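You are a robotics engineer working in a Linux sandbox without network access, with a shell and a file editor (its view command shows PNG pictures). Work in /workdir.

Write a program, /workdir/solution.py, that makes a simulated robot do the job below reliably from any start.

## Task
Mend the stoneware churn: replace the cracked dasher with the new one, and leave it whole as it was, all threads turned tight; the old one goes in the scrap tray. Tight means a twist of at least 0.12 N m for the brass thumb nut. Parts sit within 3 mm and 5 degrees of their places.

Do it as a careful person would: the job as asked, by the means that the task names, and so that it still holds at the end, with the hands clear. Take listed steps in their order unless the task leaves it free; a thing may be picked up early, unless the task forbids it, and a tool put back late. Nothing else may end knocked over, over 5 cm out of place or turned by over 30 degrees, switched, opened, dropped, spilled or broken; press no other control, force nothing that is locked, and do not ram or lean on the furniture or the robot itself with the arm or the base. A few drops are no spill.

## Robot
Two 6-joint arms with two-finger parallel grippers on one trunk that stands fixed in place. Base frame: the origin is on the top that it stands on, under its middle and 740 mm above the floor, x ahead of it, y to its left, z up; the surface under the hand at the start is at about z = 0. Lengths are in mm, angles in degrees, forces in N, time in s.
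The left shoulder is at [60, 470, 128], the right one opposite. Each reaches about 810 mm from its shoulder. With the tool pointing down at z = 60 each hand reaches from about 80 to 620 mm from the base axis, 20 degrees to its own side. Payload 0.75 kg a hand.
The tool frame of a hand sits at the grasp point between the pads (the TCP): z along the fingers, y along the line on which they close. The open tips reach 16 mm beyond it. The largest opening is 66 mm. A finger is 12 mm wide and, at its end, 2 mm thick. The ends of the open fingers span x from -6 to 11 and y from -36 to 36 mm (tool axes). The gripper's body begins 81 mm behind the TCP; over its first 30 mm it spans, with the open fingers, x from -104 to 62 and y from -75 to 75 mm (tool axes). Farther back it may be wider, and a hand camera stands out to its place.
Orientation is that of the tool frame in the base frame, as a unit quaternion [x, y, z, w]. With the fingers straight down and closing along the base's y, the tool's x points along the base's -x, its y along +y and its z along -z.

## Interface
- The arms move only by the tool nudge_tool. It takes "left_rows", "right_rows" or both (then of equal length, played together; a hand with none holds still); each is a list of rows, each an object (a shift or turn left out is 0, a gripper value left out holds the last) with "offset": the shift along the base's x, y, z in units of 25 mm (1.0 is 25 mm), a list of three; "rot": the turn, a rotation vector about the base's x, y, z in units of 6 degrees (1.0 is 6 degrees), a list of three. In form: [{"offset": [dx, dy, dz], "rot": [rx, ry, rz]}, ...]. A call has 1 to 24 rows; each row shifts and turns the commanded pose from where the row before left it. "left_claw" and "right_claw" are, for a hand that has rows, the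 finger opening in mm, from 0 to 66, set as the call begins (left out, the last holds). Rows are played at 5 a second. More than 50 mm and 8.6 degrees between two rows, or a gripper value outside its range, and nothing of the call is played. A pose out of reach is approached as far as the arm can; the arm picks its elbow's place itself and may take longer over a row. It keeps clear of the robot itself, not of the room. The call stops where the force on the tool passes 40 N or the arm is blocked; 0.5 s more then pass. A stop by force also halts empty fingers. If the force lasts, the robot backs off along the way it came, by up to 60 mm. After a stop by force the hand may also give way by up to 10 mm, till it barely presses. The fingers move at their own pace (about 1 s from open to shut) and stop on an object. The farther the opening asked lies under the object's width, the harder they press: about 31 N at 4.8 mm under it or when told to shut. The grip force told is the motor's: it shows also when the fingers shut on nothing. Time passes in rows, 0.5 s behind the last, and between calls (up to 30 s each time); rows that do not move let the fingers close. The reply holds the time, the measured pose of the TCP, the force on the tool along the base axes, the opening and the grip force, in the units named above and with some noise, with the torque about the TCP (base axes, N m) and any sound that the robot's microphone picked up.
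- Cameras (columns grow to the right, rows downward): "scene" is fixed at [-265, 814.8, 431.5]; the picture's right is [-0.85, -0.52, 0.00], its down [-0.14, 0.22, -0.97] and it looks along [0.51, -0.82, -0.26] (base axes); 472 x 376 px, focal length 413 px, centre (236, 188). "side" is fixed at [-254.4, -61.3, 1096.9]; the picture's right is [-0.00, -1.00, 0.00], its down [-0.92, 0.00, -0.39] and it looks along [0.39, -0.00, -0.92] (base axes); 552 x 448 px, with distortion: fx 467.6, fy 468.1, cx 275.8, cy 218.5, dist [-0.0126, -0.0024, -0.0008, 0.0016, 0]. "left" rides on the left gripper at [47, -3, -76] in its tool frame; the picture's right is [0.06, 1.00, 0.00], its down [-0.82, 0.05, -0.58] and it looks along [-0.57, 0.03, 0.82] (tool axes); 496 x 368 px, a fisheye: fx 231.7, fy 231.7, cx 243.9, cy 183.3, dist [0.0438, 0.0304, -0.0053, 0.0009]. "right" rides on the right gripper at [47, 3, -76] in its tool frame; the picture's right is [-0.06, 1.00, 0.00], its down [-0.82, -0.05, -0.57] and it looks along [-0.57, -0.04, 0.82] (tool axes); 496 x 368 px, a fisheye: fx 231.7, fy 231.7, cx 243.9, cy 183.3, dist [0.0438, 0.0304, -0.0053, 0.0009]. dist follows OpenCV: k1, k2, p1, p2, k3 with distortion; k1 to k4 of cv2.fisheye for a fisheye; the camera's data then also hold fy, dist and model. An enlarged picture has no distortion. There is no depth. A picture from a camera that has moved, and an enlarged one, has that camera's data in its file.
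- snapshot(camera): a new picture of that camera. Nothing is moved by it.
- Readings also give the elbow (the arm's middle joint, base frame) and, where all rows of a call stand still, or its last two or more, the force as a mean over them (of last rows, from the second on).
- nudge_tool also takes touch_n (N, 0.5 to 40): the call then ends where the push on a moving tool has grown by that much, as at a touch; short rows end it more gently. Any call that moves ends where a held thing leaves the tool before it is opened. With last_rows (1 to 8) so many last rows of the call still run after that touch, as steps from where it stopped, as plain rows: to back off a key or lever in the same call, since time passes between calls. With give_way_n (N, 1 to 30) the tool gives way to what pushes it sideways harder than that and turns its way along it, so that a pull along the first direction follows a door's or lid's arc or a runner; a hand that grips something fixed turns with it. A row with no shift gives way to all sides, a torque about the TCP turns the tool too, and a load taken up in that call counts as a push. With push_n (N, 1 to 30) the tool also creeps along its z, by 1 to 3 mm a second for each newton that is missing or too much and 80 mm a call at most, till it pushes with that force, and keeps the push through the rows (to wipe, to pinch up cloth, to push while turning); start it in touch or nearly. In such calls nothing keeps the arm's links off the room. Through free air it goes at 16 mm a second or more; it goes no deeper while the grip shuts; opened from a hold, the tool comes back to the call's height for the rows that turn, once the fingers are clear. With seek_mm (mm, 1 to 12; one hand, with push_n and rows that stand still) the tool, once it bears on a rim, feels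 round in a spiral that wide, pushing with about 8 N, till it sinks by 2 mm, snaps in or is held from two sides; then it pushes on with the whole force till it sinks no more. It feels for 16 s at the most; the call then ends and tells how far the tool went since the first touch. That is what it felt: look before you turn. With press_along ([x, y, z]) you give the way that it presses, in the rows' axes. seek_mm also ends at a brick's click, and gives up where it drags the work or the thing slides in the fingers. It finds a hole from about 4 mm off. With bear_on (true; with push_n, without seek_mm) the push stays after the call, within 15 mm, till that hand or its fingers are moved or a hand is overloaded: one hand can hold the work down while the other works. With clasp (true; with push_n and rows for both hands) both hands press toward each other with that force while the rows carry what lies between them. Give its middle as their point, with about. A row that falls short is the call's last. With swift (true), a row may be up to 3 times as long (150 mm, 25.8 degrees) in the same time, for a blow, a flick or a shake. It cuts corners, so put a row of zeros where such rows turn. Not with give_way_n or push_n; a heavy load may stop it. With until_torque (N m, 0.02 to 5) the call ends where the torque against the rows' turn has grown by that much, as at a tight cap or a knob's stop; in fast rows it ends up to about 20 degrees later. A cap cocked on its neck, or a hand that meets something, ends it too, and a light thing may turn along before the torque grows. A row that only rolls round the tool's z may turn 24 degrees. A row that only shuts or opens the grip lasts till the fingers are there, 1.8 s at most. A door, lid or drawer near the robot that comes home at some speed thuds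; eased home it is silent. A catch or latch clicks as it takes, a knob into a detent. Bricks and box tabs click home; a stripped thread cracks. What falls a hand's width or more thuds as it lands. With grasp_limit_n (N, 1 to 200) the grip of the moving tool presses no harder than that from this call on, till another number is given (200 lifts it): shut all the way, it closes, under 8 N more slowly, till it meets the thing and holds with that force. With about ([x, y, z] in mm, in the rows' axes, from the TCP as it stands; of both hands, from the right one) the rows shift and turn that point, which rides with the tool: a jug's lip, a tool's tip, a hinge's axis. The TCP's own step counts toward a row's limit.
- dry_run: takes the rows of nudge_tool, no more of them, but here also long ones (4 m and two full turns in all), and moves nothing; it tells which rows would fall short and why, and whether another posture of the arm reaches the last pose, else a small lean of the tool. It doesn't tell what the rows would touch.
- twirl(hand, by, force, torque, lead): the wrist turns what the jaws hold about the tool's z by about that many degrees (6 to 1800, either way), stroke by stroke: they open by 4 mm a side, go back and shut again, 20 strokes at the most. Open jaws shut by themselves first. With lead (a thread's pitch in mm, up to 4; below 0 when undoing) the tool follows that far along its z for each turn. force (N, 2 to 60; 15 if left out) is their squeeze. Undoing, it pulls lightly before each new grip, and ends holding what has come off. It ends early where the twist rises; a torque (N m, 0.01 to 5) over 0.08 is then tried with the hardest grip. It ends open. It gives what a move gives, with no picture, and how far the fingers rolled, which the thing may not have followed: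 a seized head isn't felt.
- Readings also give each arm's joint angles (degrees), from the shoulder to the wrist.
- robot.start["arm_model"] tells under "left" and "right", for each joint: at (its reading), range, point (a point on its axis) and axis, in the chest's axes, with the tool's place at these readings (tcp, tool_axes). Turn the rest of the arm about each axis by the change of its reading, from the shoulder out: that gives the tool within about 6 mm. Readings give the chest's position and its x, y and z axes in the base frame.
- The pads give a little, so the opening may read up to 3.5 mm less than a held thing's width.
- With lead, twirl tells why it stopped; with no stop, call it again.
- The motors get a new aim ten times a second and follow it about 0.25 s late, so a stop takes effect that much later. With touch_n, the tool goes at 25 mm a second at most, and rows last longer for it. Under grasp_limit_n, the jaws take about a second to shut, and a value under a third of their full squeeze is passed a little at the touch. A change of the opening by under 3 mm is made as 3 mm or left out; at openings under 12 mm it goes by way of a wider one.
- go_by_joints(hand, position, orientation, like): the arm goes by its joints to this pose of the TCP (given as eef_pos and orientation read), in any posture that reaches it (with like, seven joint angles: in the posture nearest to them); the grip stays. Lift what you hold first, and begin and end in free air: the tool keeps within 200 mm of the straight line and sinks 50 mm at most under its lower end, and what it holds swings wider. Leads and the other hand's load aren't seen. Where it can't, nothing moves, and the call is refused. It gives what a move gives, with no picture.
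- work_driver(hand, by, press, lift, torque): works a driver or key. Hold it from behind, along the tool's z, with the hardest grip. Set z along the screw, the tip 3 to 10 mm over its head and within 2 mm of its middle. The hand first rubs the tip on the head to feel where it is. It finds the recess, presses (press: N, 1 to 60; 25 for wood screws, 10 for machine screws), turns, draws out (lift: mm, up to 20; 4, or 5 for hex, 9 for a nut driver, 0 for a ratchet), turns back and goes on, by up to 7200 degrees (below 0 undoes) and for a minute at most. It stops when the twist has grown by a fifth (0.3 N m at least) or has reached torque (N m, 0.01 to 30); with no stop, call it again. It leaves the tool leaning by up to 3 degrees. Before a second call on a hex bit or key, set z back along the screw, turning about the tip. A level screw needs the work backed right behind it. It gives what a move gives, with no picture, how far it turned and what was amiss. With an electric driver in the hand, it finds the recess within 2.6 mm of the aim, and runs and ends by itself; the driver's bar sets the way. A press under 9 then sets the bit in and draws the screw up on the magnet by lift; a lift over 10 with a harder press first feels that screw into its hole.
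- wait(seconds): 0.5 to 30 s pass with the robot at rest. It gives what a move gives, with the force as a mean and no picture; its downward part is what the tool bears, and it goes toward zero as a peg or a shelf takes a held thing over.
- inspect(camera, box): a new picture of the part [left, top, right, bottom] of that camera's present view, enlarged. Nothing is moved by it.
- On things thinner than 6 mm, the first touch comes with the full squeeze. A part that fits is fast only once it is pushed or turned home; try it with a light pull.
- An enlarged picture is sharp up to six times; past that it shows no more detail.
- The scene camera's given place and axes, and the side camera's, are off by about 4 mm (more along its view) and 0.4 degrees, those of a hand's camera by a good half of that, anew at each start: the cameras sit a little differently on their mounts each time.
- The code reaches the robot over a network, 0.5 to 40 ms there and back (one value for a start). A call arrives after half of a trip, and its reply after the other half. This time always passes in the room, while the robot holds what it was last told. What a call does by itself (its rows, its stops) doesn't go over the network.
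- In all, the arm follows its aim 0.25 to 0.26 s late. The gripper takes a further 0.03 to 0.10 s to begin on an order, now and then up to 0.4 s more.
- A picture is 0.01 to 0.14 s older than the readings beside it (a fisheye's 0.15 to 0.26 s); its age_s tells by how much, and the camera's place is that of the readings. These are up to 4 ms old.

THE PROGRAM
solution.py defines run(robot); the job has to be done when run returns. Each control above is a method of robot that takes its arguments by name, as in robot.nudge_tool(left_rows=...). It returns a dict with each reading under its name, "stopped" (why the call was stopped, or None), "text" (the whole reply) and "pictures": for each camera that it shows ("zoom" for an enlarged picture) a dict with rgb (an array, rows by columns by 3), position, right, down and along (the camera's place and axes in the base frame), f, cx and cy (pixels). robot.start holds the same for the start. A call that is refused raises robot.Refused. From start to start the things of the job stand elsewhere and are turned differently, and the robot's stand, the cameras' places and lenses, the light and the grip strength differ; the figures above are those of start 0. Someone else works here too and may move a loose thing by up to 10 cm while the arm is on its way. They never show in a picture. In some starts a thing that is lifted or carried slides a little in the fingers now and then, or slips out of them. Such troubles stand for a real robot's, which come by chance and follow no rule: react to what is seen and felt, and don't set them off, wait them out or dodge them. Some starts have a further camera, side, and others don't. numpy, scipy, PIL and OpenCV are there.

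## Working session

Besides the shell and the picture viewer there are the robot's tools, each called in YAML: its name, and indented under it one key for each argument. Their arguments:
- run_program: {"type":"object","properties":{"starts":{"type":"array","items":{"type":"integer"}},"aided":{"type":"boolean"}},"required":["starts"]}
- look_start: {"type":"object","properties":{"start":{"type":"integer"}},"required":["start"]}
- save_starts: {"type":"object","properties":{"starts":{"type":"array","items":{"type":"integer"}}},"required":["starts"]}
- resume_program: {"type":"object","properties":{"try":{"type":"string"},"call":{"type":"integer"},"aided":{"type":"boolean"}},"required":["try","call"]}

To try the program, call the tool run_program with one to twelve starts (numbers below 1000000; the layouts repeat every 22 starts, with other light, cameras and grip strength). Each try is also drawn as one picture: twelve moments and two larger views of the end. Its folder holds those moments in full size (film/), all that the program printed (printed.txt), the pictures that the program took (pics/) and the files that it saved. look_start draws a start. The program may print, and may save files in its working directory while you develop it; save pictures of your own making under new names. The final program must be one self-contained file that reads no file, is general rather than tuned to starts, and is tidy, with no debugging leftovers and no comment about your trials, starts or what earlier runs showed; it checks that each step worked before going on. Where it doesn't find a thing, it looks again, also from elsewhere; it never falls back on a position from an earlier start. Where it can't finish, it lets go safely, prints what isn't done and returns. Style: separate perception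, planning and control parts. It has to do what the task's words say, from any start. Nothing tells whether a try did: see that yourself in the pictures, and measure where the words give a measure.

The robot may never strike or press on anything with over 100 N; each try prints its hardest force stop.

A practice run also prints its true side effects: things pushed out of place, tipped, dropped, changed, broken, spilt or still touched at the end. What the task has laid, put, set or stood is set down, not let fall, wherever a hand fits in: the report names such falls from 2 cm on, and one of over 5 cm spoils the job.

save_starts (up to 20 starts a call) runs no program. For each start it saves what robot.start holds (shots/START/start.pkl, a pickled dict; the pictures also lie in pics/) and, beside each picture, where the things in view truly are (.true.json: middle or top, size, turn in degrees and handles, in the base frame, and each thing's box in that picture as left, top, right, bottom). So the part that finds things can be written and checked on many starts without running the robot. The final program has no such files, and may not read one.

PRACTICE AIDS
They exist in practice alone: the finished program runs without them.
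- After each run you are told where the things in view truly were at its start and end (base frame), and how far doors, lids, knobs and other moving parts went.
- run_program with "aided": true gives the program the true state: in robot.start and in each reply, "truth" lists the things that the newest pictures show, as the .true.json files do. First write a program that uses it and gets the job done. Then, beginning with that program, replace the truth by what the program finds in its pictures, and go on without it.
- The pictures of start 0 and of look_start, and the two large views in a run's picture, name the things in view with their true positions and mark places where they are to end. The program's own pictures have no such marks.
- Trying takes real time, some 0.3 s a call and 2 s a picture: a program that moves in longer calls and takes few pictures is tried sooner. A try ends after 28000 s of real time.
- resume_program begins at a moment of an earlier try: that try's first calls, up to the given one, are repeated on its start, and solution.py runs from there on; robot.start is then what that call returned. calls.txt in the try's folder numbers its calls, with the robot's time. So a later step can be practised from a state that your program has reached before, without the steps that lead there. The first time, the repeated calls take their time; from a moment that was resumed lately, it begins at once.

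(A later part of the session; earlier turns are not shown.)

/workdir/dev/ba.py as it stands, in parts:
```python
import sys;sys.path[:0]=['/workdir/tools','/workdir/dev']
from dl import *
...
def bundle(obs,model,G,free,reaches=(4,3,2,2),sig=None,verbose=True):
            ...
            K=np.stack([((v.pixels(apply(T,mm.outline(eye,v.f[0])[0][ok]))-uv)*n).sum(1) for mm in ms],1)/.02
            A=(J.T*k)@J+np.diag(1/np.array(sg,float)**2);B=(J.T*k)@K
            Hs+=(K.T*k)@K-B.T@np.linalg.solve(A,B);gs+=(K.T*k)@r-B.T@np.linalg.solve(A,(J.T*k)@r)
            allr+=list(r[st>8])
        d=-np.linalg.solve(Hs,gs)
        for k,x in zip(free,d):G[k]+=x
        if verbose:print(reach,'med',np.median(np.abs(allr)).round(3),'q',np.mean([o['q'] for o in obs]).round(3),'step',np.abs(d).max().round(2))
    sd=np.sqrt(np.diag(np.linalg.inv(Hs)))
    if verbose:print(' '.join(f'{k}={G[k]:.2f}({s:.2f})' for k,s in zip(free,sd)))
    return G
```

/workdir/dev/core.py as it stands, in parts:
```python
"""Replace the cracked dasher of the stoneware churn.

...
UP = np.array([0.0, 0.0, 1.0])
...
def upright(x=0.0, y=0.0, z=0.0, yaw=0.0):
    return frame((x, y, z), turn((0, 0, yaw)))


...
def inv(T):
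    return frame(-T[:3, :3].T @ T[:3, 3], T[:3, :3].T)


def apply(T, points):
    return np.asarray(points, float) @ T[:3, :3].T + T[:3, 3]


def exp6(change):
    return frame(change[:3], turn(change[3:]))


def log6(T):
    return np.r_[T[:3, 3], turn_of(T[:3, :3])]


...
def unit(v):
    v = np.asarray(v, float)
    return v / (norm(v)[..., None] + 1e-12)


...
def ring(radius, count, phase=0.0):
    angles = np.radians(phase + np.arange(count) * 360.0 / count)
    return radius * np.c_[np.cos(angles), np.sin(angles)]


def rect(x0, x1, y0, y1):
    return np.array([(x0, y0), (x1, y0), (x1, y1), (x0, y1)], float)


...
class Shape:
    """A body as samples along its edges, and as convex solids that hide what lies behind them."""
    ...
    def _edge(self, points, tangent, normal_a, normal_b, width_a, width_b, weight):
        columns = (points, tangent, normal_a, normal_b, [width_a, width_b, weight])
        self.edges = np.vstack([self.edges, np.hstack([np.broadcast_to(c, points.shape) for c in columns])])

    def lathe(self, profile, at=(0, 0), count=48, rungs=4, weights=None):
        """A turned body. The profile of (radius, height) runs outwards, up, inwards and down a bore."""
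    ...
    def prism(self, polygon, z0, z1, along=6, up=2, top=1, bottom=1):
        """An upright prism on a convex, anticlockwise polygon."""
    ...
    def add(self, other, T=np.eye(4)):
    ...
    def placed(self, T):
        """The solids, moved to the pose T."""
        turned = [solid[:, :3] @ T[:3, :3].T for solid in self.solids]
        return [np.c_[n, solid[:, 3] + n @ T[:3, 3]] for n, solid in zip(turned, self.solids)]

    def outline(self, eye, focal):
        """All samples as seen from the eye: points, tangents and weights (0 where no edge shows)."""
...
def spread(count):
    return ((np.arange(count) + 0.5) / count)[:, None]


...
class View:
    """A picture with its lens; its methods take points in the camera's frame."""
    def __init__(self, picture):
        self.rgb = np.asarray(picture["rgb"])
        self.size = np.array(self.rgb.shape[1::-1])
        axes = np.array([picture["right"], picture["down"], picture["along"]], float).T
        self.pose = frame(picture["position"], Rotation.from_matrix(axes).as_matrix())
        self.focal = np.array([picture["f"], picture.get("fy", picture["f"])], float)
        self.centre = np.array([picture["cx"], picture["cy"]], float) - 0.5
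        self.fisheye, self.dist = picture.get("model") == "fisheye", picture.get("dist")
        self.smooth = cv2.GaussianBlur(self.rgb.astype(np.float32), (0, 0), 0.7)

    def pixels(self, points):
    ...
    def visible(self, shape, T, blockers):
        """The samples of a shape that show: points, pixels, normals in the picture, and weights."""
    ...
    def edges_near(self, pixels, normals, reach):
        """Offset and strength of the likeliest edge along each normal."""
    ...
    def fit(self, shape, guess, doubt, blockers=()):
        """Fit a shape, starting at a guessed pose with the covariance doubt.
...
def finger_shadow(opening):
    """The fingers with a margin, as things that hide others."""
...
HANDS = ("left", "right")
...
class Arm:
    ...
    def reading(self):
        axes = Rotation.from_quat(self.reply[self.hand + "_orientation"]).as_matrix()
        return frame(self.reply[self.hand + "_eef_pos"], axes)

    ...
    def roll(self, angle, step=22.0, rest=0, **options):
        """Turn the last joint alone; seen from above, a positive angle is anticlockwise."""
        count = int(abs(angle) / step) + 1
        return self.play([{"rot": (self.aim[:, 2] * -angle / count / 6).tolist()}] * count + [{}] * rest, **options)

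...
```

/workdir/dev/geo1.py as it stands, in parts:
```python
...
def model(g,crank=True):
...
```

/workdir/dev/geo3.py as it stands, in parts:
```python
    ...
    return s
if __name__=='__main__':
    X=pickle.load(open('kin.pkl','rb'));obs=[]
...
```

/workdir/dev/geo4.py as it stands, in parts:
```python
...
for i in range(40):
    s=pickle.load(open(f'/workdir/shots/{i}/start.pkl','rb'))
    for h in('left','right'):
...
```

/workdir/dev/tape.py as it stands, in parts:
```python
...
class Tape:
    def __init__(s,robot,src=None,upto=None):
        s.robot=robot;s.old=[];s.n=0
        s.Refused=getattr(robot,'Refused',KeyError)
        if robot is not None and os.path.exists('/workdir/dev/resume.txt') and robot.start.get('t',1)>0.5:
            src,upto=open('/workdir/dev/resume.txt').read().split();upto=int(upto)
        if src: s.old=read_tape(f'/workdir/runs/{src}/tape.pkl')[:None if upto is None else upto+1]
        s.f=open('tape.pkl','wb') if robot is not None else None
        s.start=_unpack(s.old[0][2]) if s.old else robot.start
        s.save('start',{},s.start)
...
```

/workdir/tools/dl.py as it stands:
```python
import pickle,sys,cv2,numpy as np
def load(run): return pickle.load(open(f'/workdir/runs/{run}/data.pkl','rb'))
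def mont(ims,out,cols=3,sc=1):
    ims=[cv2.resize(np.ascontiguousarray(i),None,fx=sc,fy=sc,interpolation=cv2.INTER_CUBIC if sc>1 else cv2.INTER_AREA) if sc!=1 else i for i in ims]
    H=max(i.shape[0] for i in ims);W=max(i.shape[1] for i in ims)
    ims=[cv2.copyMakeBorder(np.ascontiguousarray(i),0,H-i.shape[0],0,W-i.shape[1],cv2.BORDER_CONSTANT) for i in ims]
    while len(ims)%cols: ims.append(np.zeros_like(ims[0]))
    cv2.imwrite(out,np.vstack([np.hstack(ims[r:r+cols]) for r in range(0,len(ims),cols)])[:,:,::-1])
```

View /workdir/view/a.png

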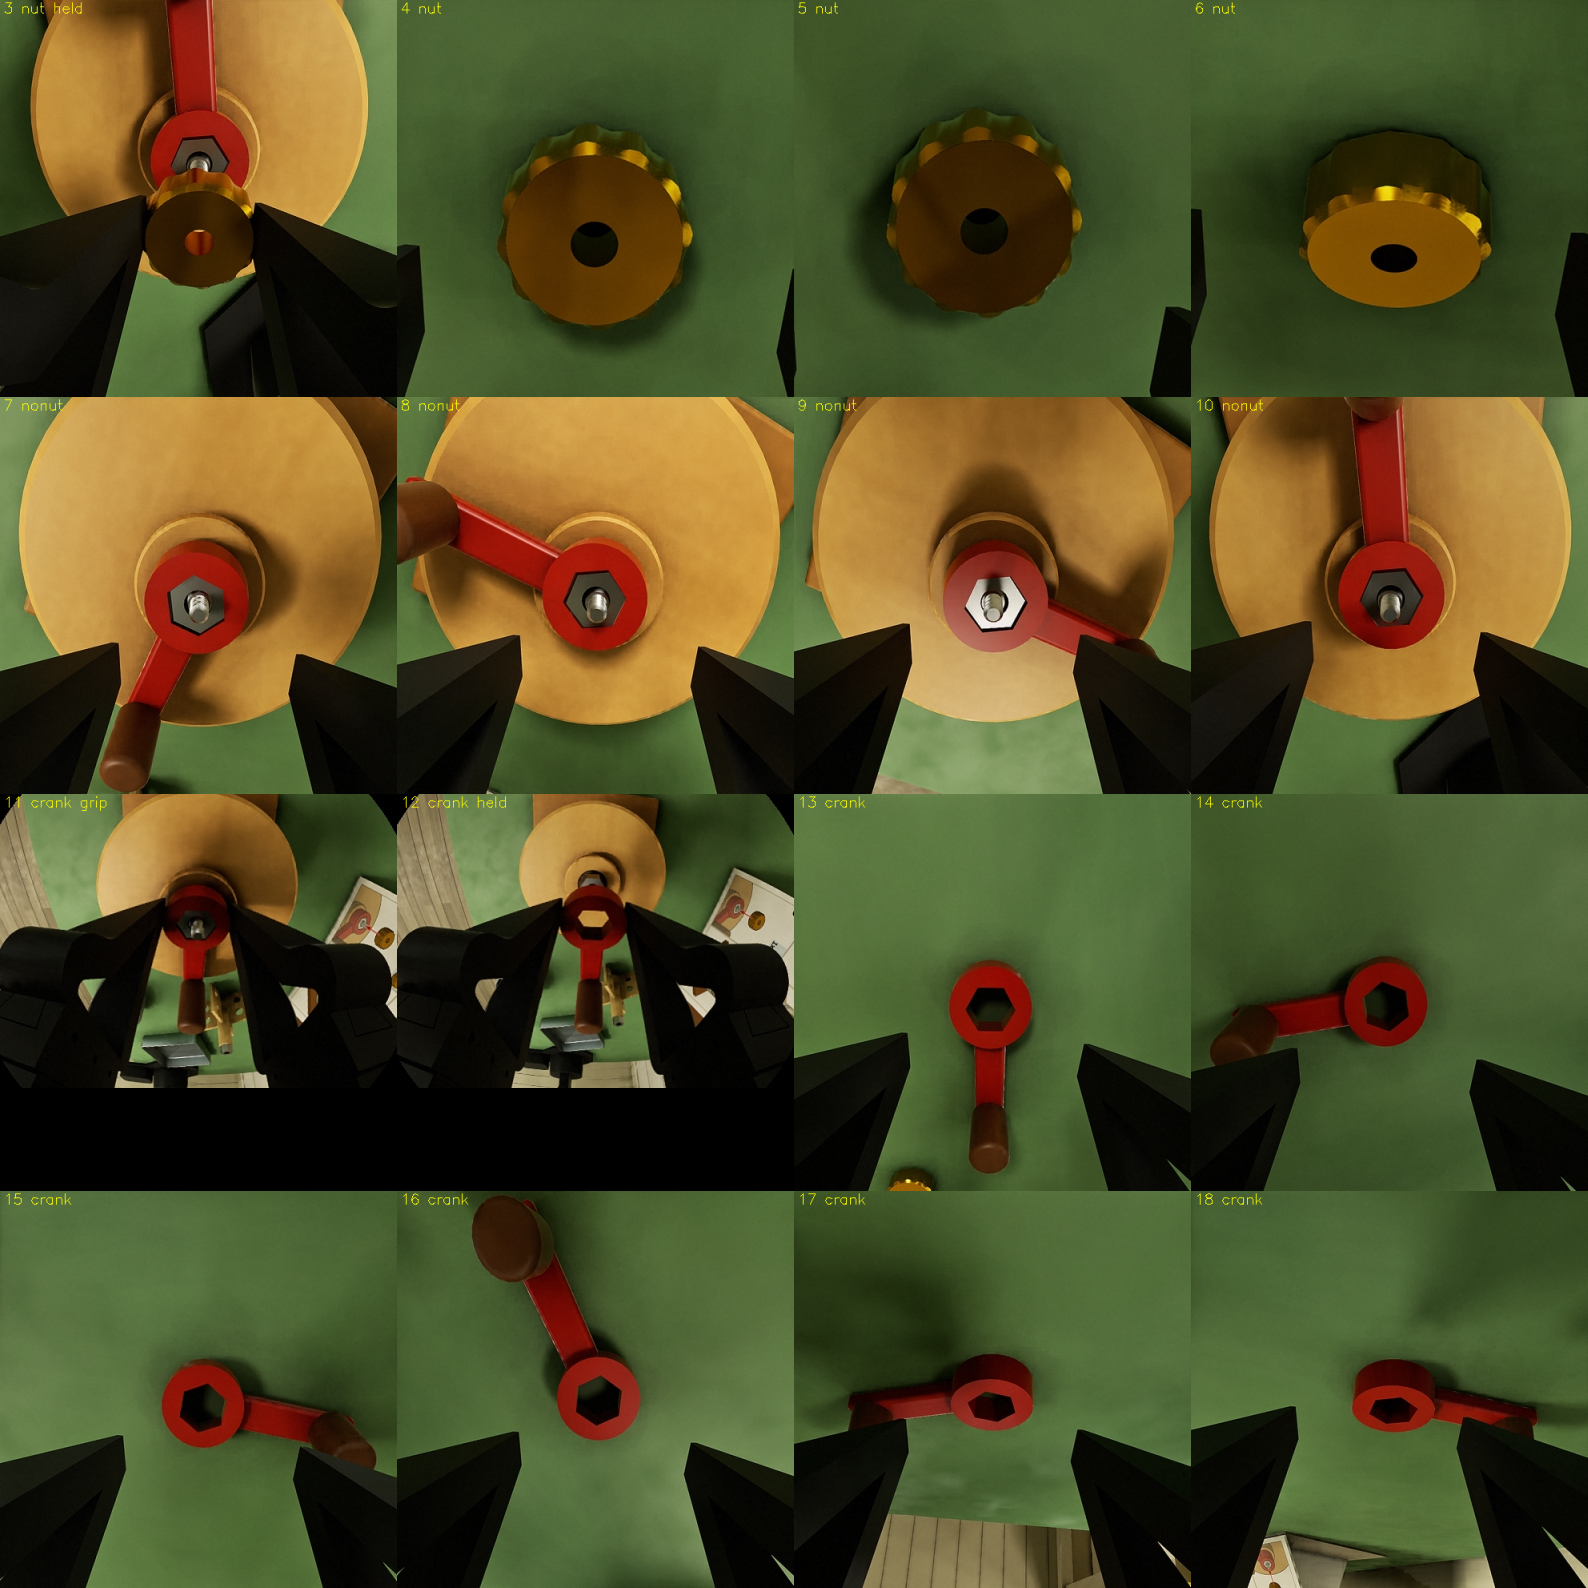

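View /workdir/view/b.png

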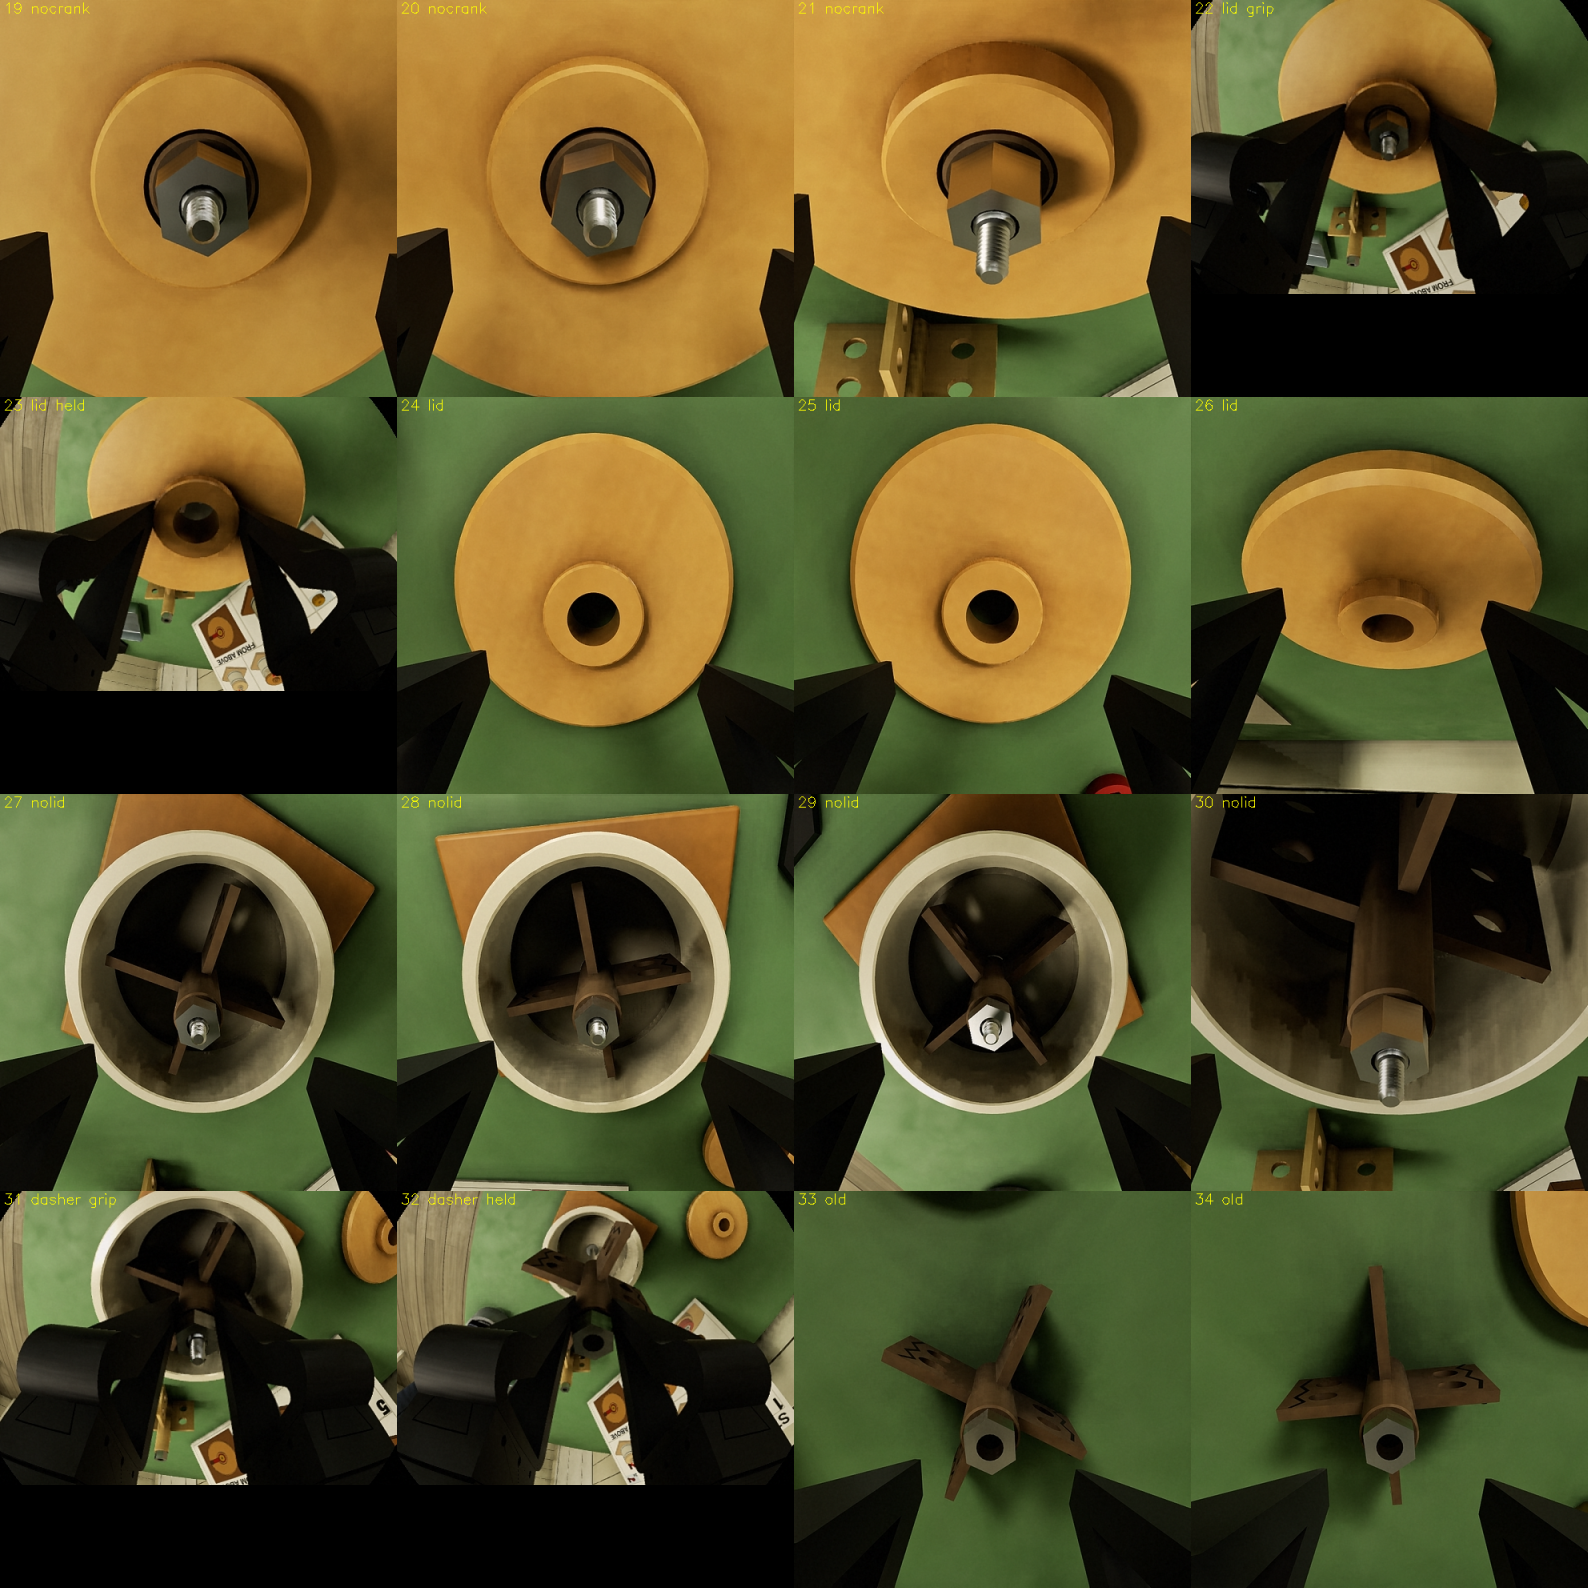

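View /workdir/view/c.png

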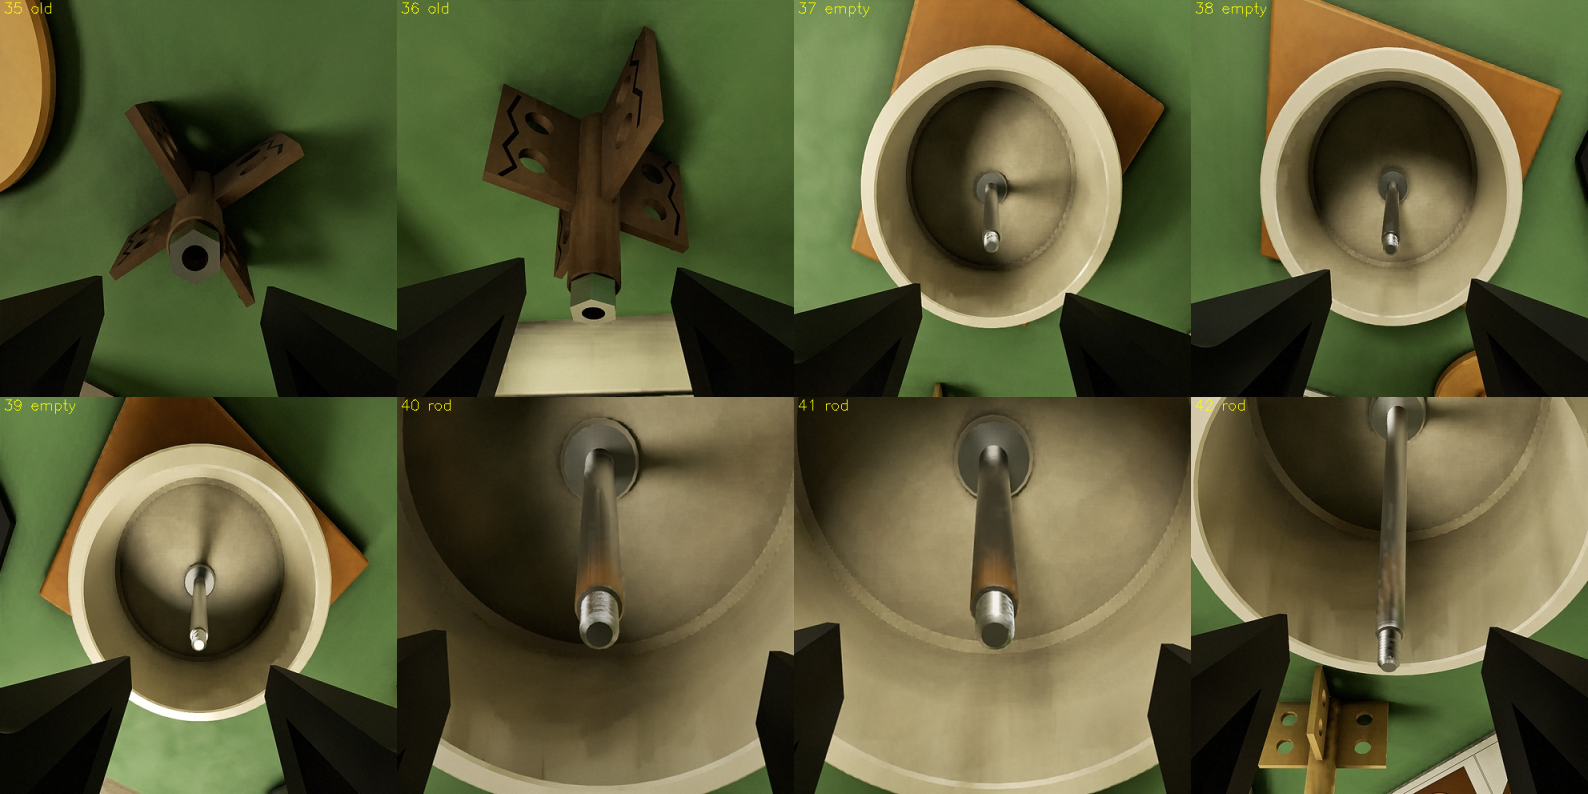

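```bash
cd /workdir/dev && cat > ba2.py <<'E'
import sys;sys.path[:0]=['/workdir/tools','/workdir/dev']
from dl import *
from core import *
np.set_printoptions(precision=2,suppress=True,linewidth=220)
def draw(view,items,blockers=(),sc=2):
    im=cv2.resize(view.rgb,None,fx=sc,fy=sc,interpolation=cv2.INTER_CUBIC)
    for shape,T in items:
        P,uv,n,w=view.visible(shape,T,blockers)
        if not len(P):continue
        off,st=view.edges_near(uv,n,2)
        for q,o,s in zip(uv,off,st):
            cv2.circle(im,tuple(np.round(((q+.5)*sc-.5)*8).astype(int)),12,(0,255,255) if abs(o)<1 and s>5 else (255,0,255),-1,cv2.LINE_AA,3)
    return im
def mkobs(d,idx,W,sig=(3,3,3,.4,.4,3),key=None):
    out=[]
    for i in idx:
        r=d[i];T=inv(r['cam'])@W
        out.append(dict(view=View(r['pic']),T=T,prior=T,sig=np.array(sig,float),block=finger_shadow(r['op']).placed(inv(r['mount'])),key=key,cam=r['cam']))
    return out
def bundle(obs,model,G,free,reaches=(6,5,4,3,3,2,2,2)):
    G=dict(G)
    for o in obs:o['T'],_,o['q']=o['view'].fit(model(G,o['key']),o['T'],np.diag(o['sig']**2),o['block'])
    for reach in reaches:
        Hs=np.eye(len(free))*.3;gs=np.zeros(len(free));cache={};allr=[]
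        for o in obs:
            key=o['key']
            if key not in cache:cache[key]=(model(G,key),[model({**G,k:G[k]+.02},key) for k in free])
            m,ms=cache[key];v=o['view'];T=o['T'];eye=inv(T)[:3,3]
            P,uv,n,w=v.visible(m,T,o['block']);A=m.outline(eye,v.focal[0])[0]
            ix=[np.abs(A-p).sum(1).argmin() for p in P]
            off,st=v.edges_near(uv,n,reach);r=-off
            k=w*np.clip((st-3)/12,0,1)/(1+(r/max(.6,reach/3))**2)**1.5
            J=np.stack([((v.pixels(apply(T@exp6(.01*e),P))-uv)*n).sum(1) for e in np.eye(6)],1)/.01
            K=np.stack([((v.pixels(apply(T,mm.outline(eye,v.focal[0])[0][ix]))-uv)*n).sum(1) for mm in ms],1)/.02
            I=np.diag(1/o['sig']**2);A=(J.T*k)@J+I;B=(J.T*k)@K;g=(J.T*k)@r+I@log6(inv(o['prior'])@T)
            Hs+=(K.T*k)@K-B.T@np.linalg.solve(A,B);gs+=(K.T*k)@r-B.T@np.linalg.solve(A,g)
            o['abg']=A,B,g;o['q']=w@((np.abs(r)<1)&(st>5))/w.sum();allr+=list(r[st>8])
        d=-np.linalg.solve(Hs,gs)
        for k,x in zip(free,d):G[k]+=x
        for o in obs:A,B,g=o['abg'];o['T']=o['T']@exp6(-np.linalg.solve(A,g+B@d))
    sd=np.sqrt(np.diag(np.linalg.inv(Hs)))
    print('med',np.median(np.abs(allr)).round(2),' '.join(f'{k}={G[k]:.2f}({s:.2f})' for k,s in zip(free,sd)))
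    for o in obs:print('  q %.2f'%o['q'],log6(o['cam']@o['T']))
    return G
E
cat > geo5.py <<'E'
from ba2 import *
d=load('011_start0')
def hexa(a,ph=30):return ring(a/np.cos(np.pi/6),6,ph)
def hole(s,poly,z,n=3):
    c=np.c_[poly,np.full(len(poly),z)];e=np.roll(c,-1,0)-c
    for p,q in zip(c,e): s._edge(p+spread(n)*q,unit(q),UP,-unit(np.cross(q,UP)),4,12,1)
    return s
def crank(g,key):
    s=Shape().lathe([(0,0),(g['hr'],0),(g['hr'],g['hz']),(8,g['hz'])],count=36,rungs=3)
    hole(s,hexa(g['ha']),g['hz'])
    s.prism(rect(14,g['ax'],-g['aw'],g['aw']),g['az0'],g['az1'],along=[10,3,10,0],up=0)
    s.lathe([(0,g['kz0']),(g['kr0'],g['kz0']),(g['kr'],g['kz1']),(g['kr2'],42),(0,42)],at=(g['kx'],0),weights=[0.5,1,1],rungs=6,count=20)
    return s
G=dict(hr=17,hz=12,ha=9,ax=63,aw=6.5,az0=2,az1=8,kz0=8,kr0=7.5,kr=8,kz1=40,kr2=6,kx=56)
obs=mkobs(d,range(13,19),upright(302,559,0,22))
G=bundle(obs,crank,G,[k for k in G if k not in('hr',)])
ims=[draw(obs[i]['view'],[(crank(G,0),obs[i]['T'])],obs[i]['block'])[200:900,100:800] for i in (0,2,3,4)]
def dasher(g,key):
    s=Shape().lathe([(0,0),(g['r'],0),(g['r'],g['z1']),(8,g['z1'])],count=24,rungs=8,weights=[0,1])
    s.prism(hexa(g['ha']),g['z1'],111,along=3,up=2,bottom=0)
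    s.lathe([(9,111),(g['br'],111),(g['br'],100)],count=16)
    for k in range(4): s.add(Shape().prism(rect(10,50,-g['bt'],g['bt']),g['bz0'],g['bz1'],along=[6,1,6,0],up=[0,6,6,0]),upright(yaw=90*k))
    return s
G=dict(r=10,z1=99,ha=8.5,br=4.5,bt=2.5,bz0=2,bz1=60)
obs=mkobs(d,range(33,37),upright(482,397,2,-33))
G=bundle(obs,dasher,G,list(G))
ims+=[draw(obs[i]['view'],[(dasher(G,0),obs[i]['T'])],obs[i]['block'])[100:800,150:850] for i in (0,3)]
mont(ims,'/workdir/view/a.png',3,.8)
E
python geo5.py
```

```text
med 0.12 hz=12.10(0.13) ha=8.98(0.05) ax=65.81(0.33) aw=6.70(0.06) az0=0.78(0.30) az1=7.23(0.23) kz0=8.40(0.34) kr0=8.99(0.11) kr=8.79(0.07) kz1=40.05(0.35) kr2=7.38(0.18) kx=56.09(0.16)
  q 0.90 [301.56 559.5    0.97  -0.08  -0.15  23.04]
  q 0.92 [301.58 559.77   0.93  -0.1   -0.11  23.09]
  q 0.93 [301.69 559.35   1.04  -0.16  -0.08  22.98]
  q 0.86 [301.45 559.43   0.9    0.18  -0.26  23.31]
  q 0.90 [300.1  560.59   0.55  -0.04  -0.1   22.13]
  q 0.92 [302.87 560.23   1.78  -0.19  -0.17  23.18]
med 0.06 r=10.19(0.06) z1=99.05(0.22) ha=8.54(0.04) br=4.55(0.05) bt=2.52(0.04) bz0=0.30(0.43) bz1=60.11(0.18)
  q 0.86 [481.91 398.54   2.65  -0.04  -0.37 -31.59]
  q 0.82 [481.61 398.56   2.53   0.04  -0.29 -31.57]
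  q 0.83 [481.59 398.61   2.44  -0.07  -0.34 -31.58]
  q 0.87 [481.04 399.5    1.97  -0.07  -0.15 -31.45]
```

View /workdir/view/a.png

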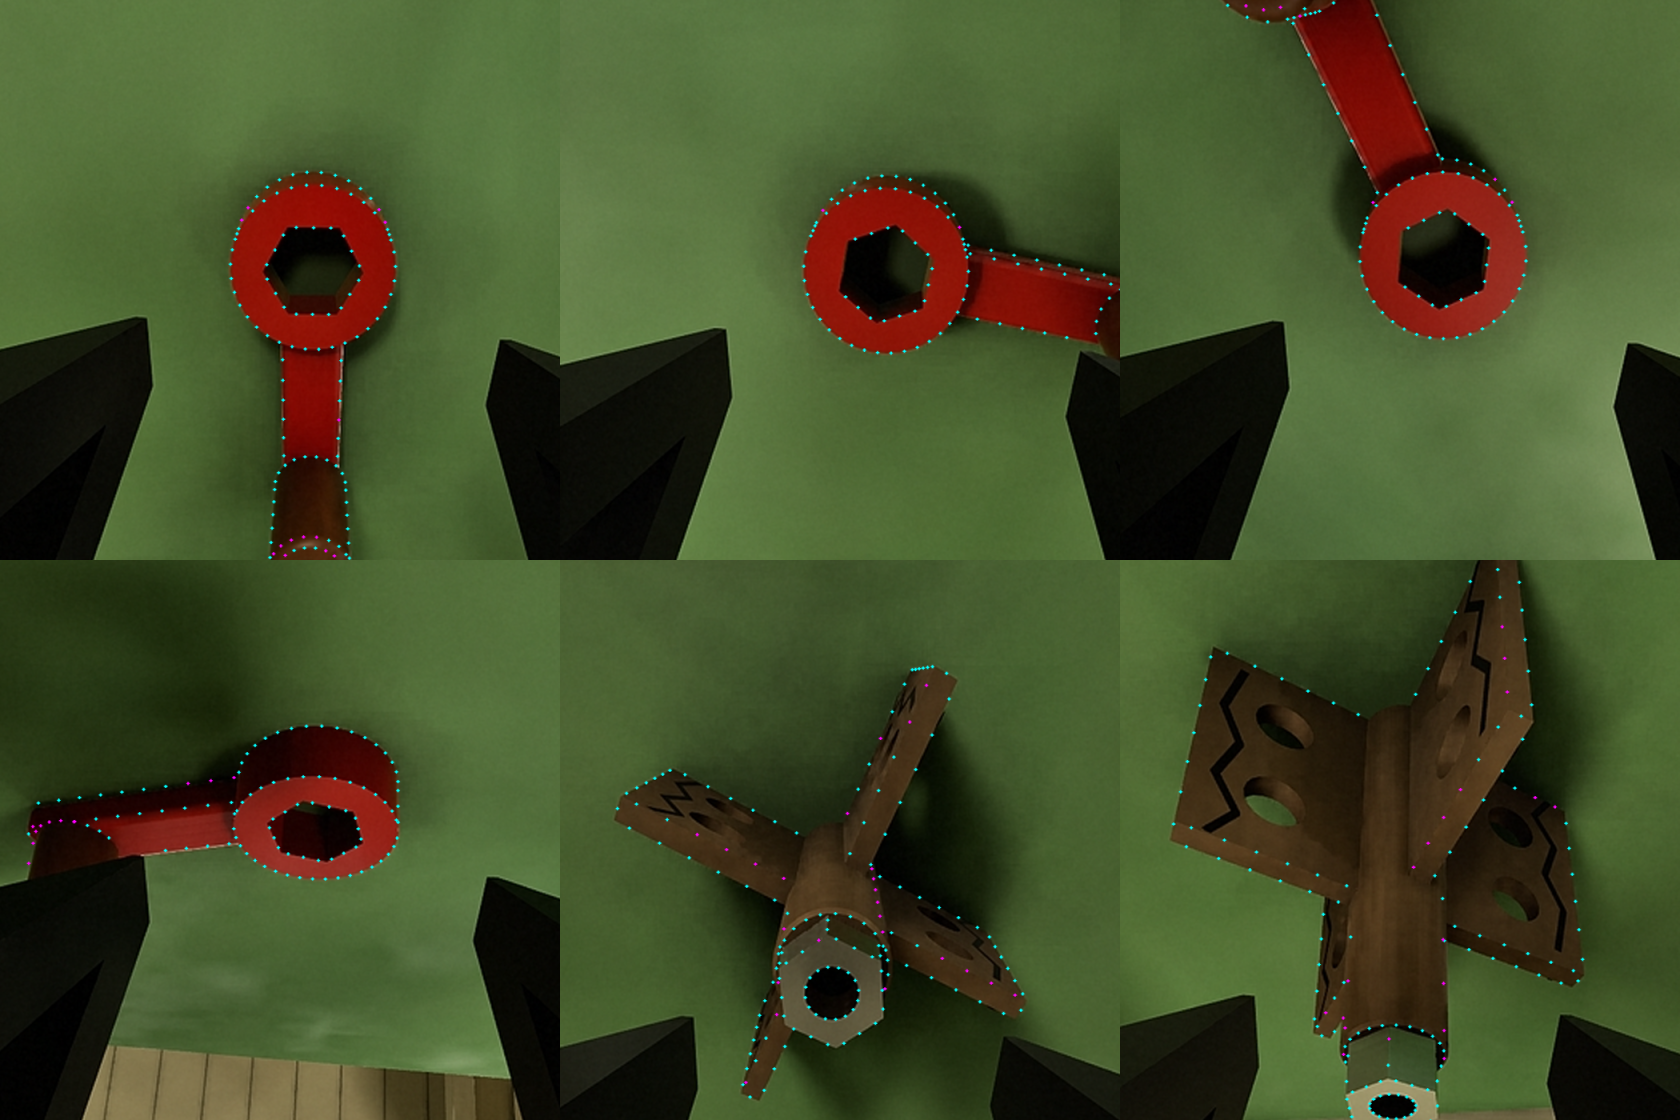

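```bash
cd /workdir/dev && cat > geo6.py <<'E'
from ba2 import *
d=load('011_start0')
def crock(g,key):
    s=Shape().prism(rect(-90,90,-80,80),0,g['bz'],along=14,up=0,bottom=0)
    s.lathe([(0,15),(g['ro'],15),(g['ro'],g['zo']),(g['r1'],106),(g['r2'],106),(g['ri'],g['zi']),(g['ri'],25)],weights=[0,1,1,1,1],rungs=0,count=72)
    s.solids=s.solids[:1]+[Shape().lathe([(0,0),(62,0),(62,22),(0,22)]).solids[0]]
    for k in range(12): s.solids+=Shape().prism(rect(57,62.5,-15.3,15.3),15,104.5).placed(upright(yaw=30*k))
    s.lathe([(0,26),(g['wr'],26),(g['wr'],g['wz']),(4,g['wz'])],rungs=0,count=20,weights=[0,1])
    s.lathe([(0,30),(g['rr'],30),(g['rr'],g['sz']),(3,g['sz'])],rungs=12,count=12,weights=[0,1])
    s.lathe([(0,142),(g['tr'],142),(g['tr'],g['tz']),(g['tr2'],153),(0,153)],rungs=4,count=12,weights=[0,1,1])
    return s
G=dict(bz=15.1,ro=64,zo=104,r1=62.5,r2=57.5,ri=56,zi=104,wr=10,wz=30,rr=4,sz=141.5,tr=3,tz=152.3,tr2=2.3)
obs=mkobs(d,range(37,43),upright(147.7,241.9,0,-91.8),(1,1,1,.2,.2,1))
G=bundle(obs,crock,G,list(G))
ims=[draw(obs[i]['view'],[(crock(G,0),obs[i]['T'])],obs[i]['block'])[50:950,50:950] for i in (0,3,5)]
def lid(g,key):
    s=Shape().lathe([(0,g['z0']),(66,g['z0']),(66,g['z1']),(g['r2'],g['z2']),(23,g['z2'])],count=90,rungs=0)
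    s.lathe([(30,g['z2']),(g['br'],g['z2']),(g['br'],g['bz']),(g['br2'],28),(g['hr'],28),(g['hr'],0)],count=40,rungs=0,weights=[.5,1,1,1])
    return s
G=dict(z0=6,z1=15,r2=63,z2=18,br=23,bz=27,br2=22,hr=11.5)
obs=mkobs(d,range(24,27),upright(331,398,0,0),(3,3,3,.4,.4,.1))+mkobs(d,range(19,22),upright(147.7,241.9,100,0),(1,1,1,.2,.2,.1))
for o in obs[3:]:o['block']+=Shape().lathe([(0,120),(10.5,120),(10.5,142),(0,142)]).lathe([(0,120),(4,120),(4,154),(0,154)]).placed(inv(o['cam'])@upright(147.7,241.9))
G=bundle(obs,lid,G,list(G))
ims+=[draw(obs[i]['view'],[(lid(G,0),obs[i]['T'])],obs[i]['block'])[50:950,50:950] for i in (2,)]
def nut(g,key):
    return Shape().lathe([(0,0),(g['r0'],0),(g['r0'],11),(12.5,11.01),(12.5,12),(g['hr'],12),(g['hr'],0)],count=36,rungs=3,weights=[1,0,0,1,1])
G=dict(r0=13,hr=3.3)
obs=mkobs(d,range(4,7),upright(423,559,2,0),(3,3,3,.4,.4,.1))
G=bundle(obs,nut,G,list(G))
ims+=[draw(obs[i]['view'],[(nut(G,0),obs[i]['T'])],obs[i]['block'])[50:950,50:950] for i in (0,2)]
mont(ims,'/workdir/view/a.png',3,.65)
E
python geo6.py
```

```text
med 0.14 bz=15.23(0.48) ro=65.44(0.16) zo=104.89(0.29) r1=64.47(0.37) r2=57.84(0.17) ri=57.85(0.19) zi=105.35(1.77) wr=9.90(0.09) wz=30.20(0.71) rr=3.96(0.03) sz=141.37(0.26) tr=2.99(0.03) tz=151.97(0.19) tr2=2.11(0.06)
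  q 0.96 [147.14 241.9   -0.07   0.09  -0.01 -91.36]
  q 0.88 [147.77 242.24  -0.28   0.13   0.07 -91.24]
  q 0.89 [148.15 241.72  -0.06  -0.02  -0.11 -91.19]
  q 0.81 [148.35 242.26   0.22   0.15  -0.16 -91.8 ]
  q 0.90 [147.62 242.38   0.19   0.21   0.1  -91.8 ]
  q 0.75 [147.75 242.31  -0.23   0.     0.08 -91.8 ]
med 0.07 z0=5.96(0.16) z1=15.00(0.12) r2=62.99(0.05) z2=18.01(0.09) br=22.98(0.04) bz=26.98(0.08) br2=21.97(0.04) hr=11.94(0.03)
  q 0.88 [330.81 398.81   1.6    0.    -0.24   0.  ]
  q 0.94 [330.63 398.51   1.39  -0.18  -0.14  -0.  ]
  q 0.91 [330.49 399.95   0.69  -0.15  -0.26   0.  ]
  q 0.88 [147.99 242.1  100.24   0.04  -0.05  -0.  ]
  q 0.91 [147.69 242.3  100.23   0.06  -0.02  -0.  ]
  q 0.98 [148.06 242.22  99.46   0.03   0.05   0.  ]
med 0.12 r0=13.15(0.06) hr=3.36(0.02)
  q 0.78 [422.51 560.32   2.75   0.06  -0.13  -0.  ]
  q 0.74 [421.53 560.09   2.49   0.05   0.04  -0.  ]
  q 0.82 [421.33 561.3    2.2    0.02  -0.43  -0.  ]
```

View /workdir/view/a.png

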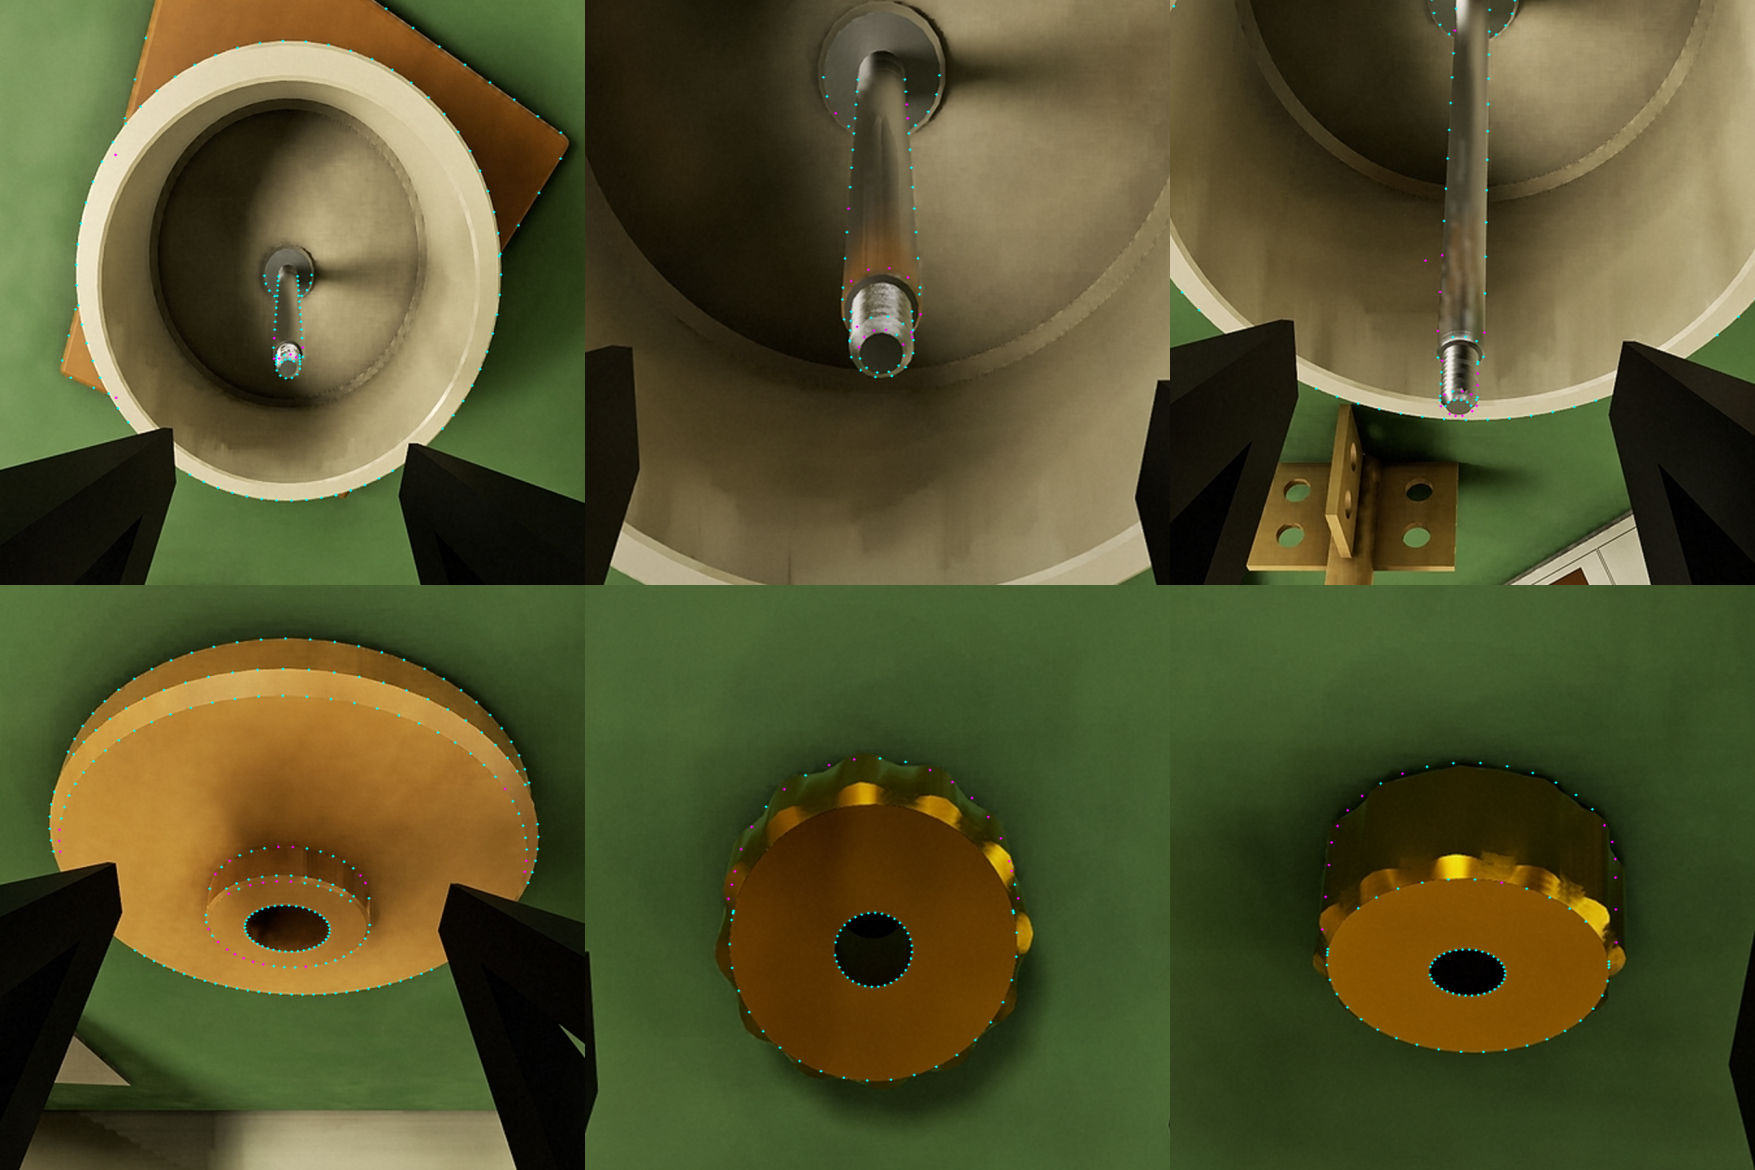

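```bash
cd /workdir/dev && cat > lay.py <<'E'
from ba2 import *
import json
def tr(i):
    t={}
    for c in ('scene','side','left','right'):
        for x in json.load(open(f'/workdir/shots/{i}/pics/000_{c}.true.json'))['things']:t[x['name']]=x
    return t
if __name__=='__main__':
  ims=[]
  X,Y=np.meshgrid(np.arange(700,-350,-3.5),np.arange(750,-750,-3.5),indexing='ij')
  def px(p):return (int((750-p[1])/3.5),int((700-p[0])/3.5))
  for i in range(22):
    s=pickle.load(open(f'/workdir/shots/{i}/start.pkl','rb'));v=View(s['pictures']['side'])
    uv=v.pixels(apply(inv(v.pose),np.stack([X,Y,0*X],-1)))
    im=cv2.remap(v.rgb,uv.astype(np.float32),None,cv2.INTER_LINEAR)
    for n,t in tr(i).items():
        if n in('stoneware churn','new dasher','scrap tray','leaflet'):
            P=apply(upright(*t['centre'][:2],0,t['yaw']),np.c_[rect(-.5,.5,-.5,.5)*t['size'][:2],np.zeros(4)])
            cv2.polylines(im,[np.array([px(p) for p in P])],True,(255,0,255),1)
    for h,sg in(('left',1),('right',-1)):
        cv2.circle(im,px((60,470*sg)),int(550/3.5),(0,255,255),1);cv2.circle(im,px(s[h+'_eef_pos']),3,(255,0,0),-1)
    cv2.circle(im,px((0,0)),3,(255,255,0),-1)
    cv2.putText(im,str(i),(4,22),0,.8,(255,255,0),2);ims.append(im)
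    print(i,[(h,np.round(s[h+'_eef_pos']).tolist()) for h in HANDS],np.round(s['pictures']['scene']['position']))
  mont(ims[:12],'/workdir/view/a.png',4,1);mont(ims[12:],'/workdir/view/b.png',4,1)
E
python lay.py
```

```text
0 [('left', [366.0, 399.0, 284.0]), ('right', [300.0, -470.0, 326.0])] [-265.  815.  432.]
1 [('left', [316.0, 160.0, 284.0]), ('right', [281.0, -74.0, 304.0])] [-401. -650.  572.]
2 [('left', [280.0, 77.0, 283.0]), ('right', [316.0, -162.0, 284.0])] [-594.  363.  560.]
3 [('left', [276.0, 90.0, 282.0]), ('right', [317.0, -158.0, 283.0])] [-597. 1008.  612.]
4 [('left', [301.0, 470.0, 326.0]), ('right', [260.0, -329.0, 331.0])] [-657. 1110.  654.]
5 [('left', [283.0, 65.0, 283.0]), ('right', [359.0, -292.0, 284.0])] [-322.  679.  580.]
6 [('left', [275.0, 317.0, 343.0]), ('right', [300.0, -470.0, 326.0])] [-423.  706.  505.]
7 [('left', [309.0, 173.0, 283.0]), ('right', [287.0, -44.0, 282.0])] [-461. -675.  550.]
8 [('left', [321.0, 150.0, 284.0]), ('right', [270.0, -106.0, 283.0])] [-369.  556.  555.]
9 [('left', [287.0, 46.0, 282.0]), ('right', [339.0, -307.0, 284.0])] [-526.  405.  442.]
10 [('left', [324.0, 144.0, 283.0]), ('right', [278.0, -81.0, 283.0])] [-665.  839.  572.]
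11 [('left', [329.0, 321.0, 285.0]), ('right', [301.0, -470.0, 326.0])] [-850. 1188.  830.]
12 [('left', [284.0, 213.0, 308.0]), ('right', [283.0, -66.0, 283.0])] [ 874. -501.  486.]
13 [('left', [304.0, 183.0, 284.0]), ('right', [275.0, -92.0, 283.0])] [-671. -852.  697.]
14 [('left', [277.0, 222.0, 330.0]), ('right', [279.0, -80.0, 282.0])] [-677.  860.  595.]
15 [('left', [283.0, 68.0, 282.0]), ('right', [331.0, -257.0, 285.0])] [ 462. -717.  430.]
16 [('left', [276.0, 315.0, 363.0]), ('right', [300.0, -470.0, 326.0])] [-332.  699.  466.]
17 [('left', [397.0, 470.0, 302.0]), ('right', [349.0, -457.0, 305.0])] [803. 656. 555.]
18 [('left', [300.0, 188.0, 284.0]), ('right', [284.0, -62.0, 282.0])] [818. 596. 535.]
19 [('left', [300.0, 470.0, 327.0]), ('right', [273.0, -226.0, 338.0])] [ 633. -741.  469.]
20 [('left', [327.0, 137.0, 283.0]), ('right', [272.0, -99.0, 284.0])] [-367.  579.  402.]
21 [('left', [276.0, 90.0, 283.0]), ('right', [325.0, -142.0, 283.0])] [-399. -813.  364.]
```

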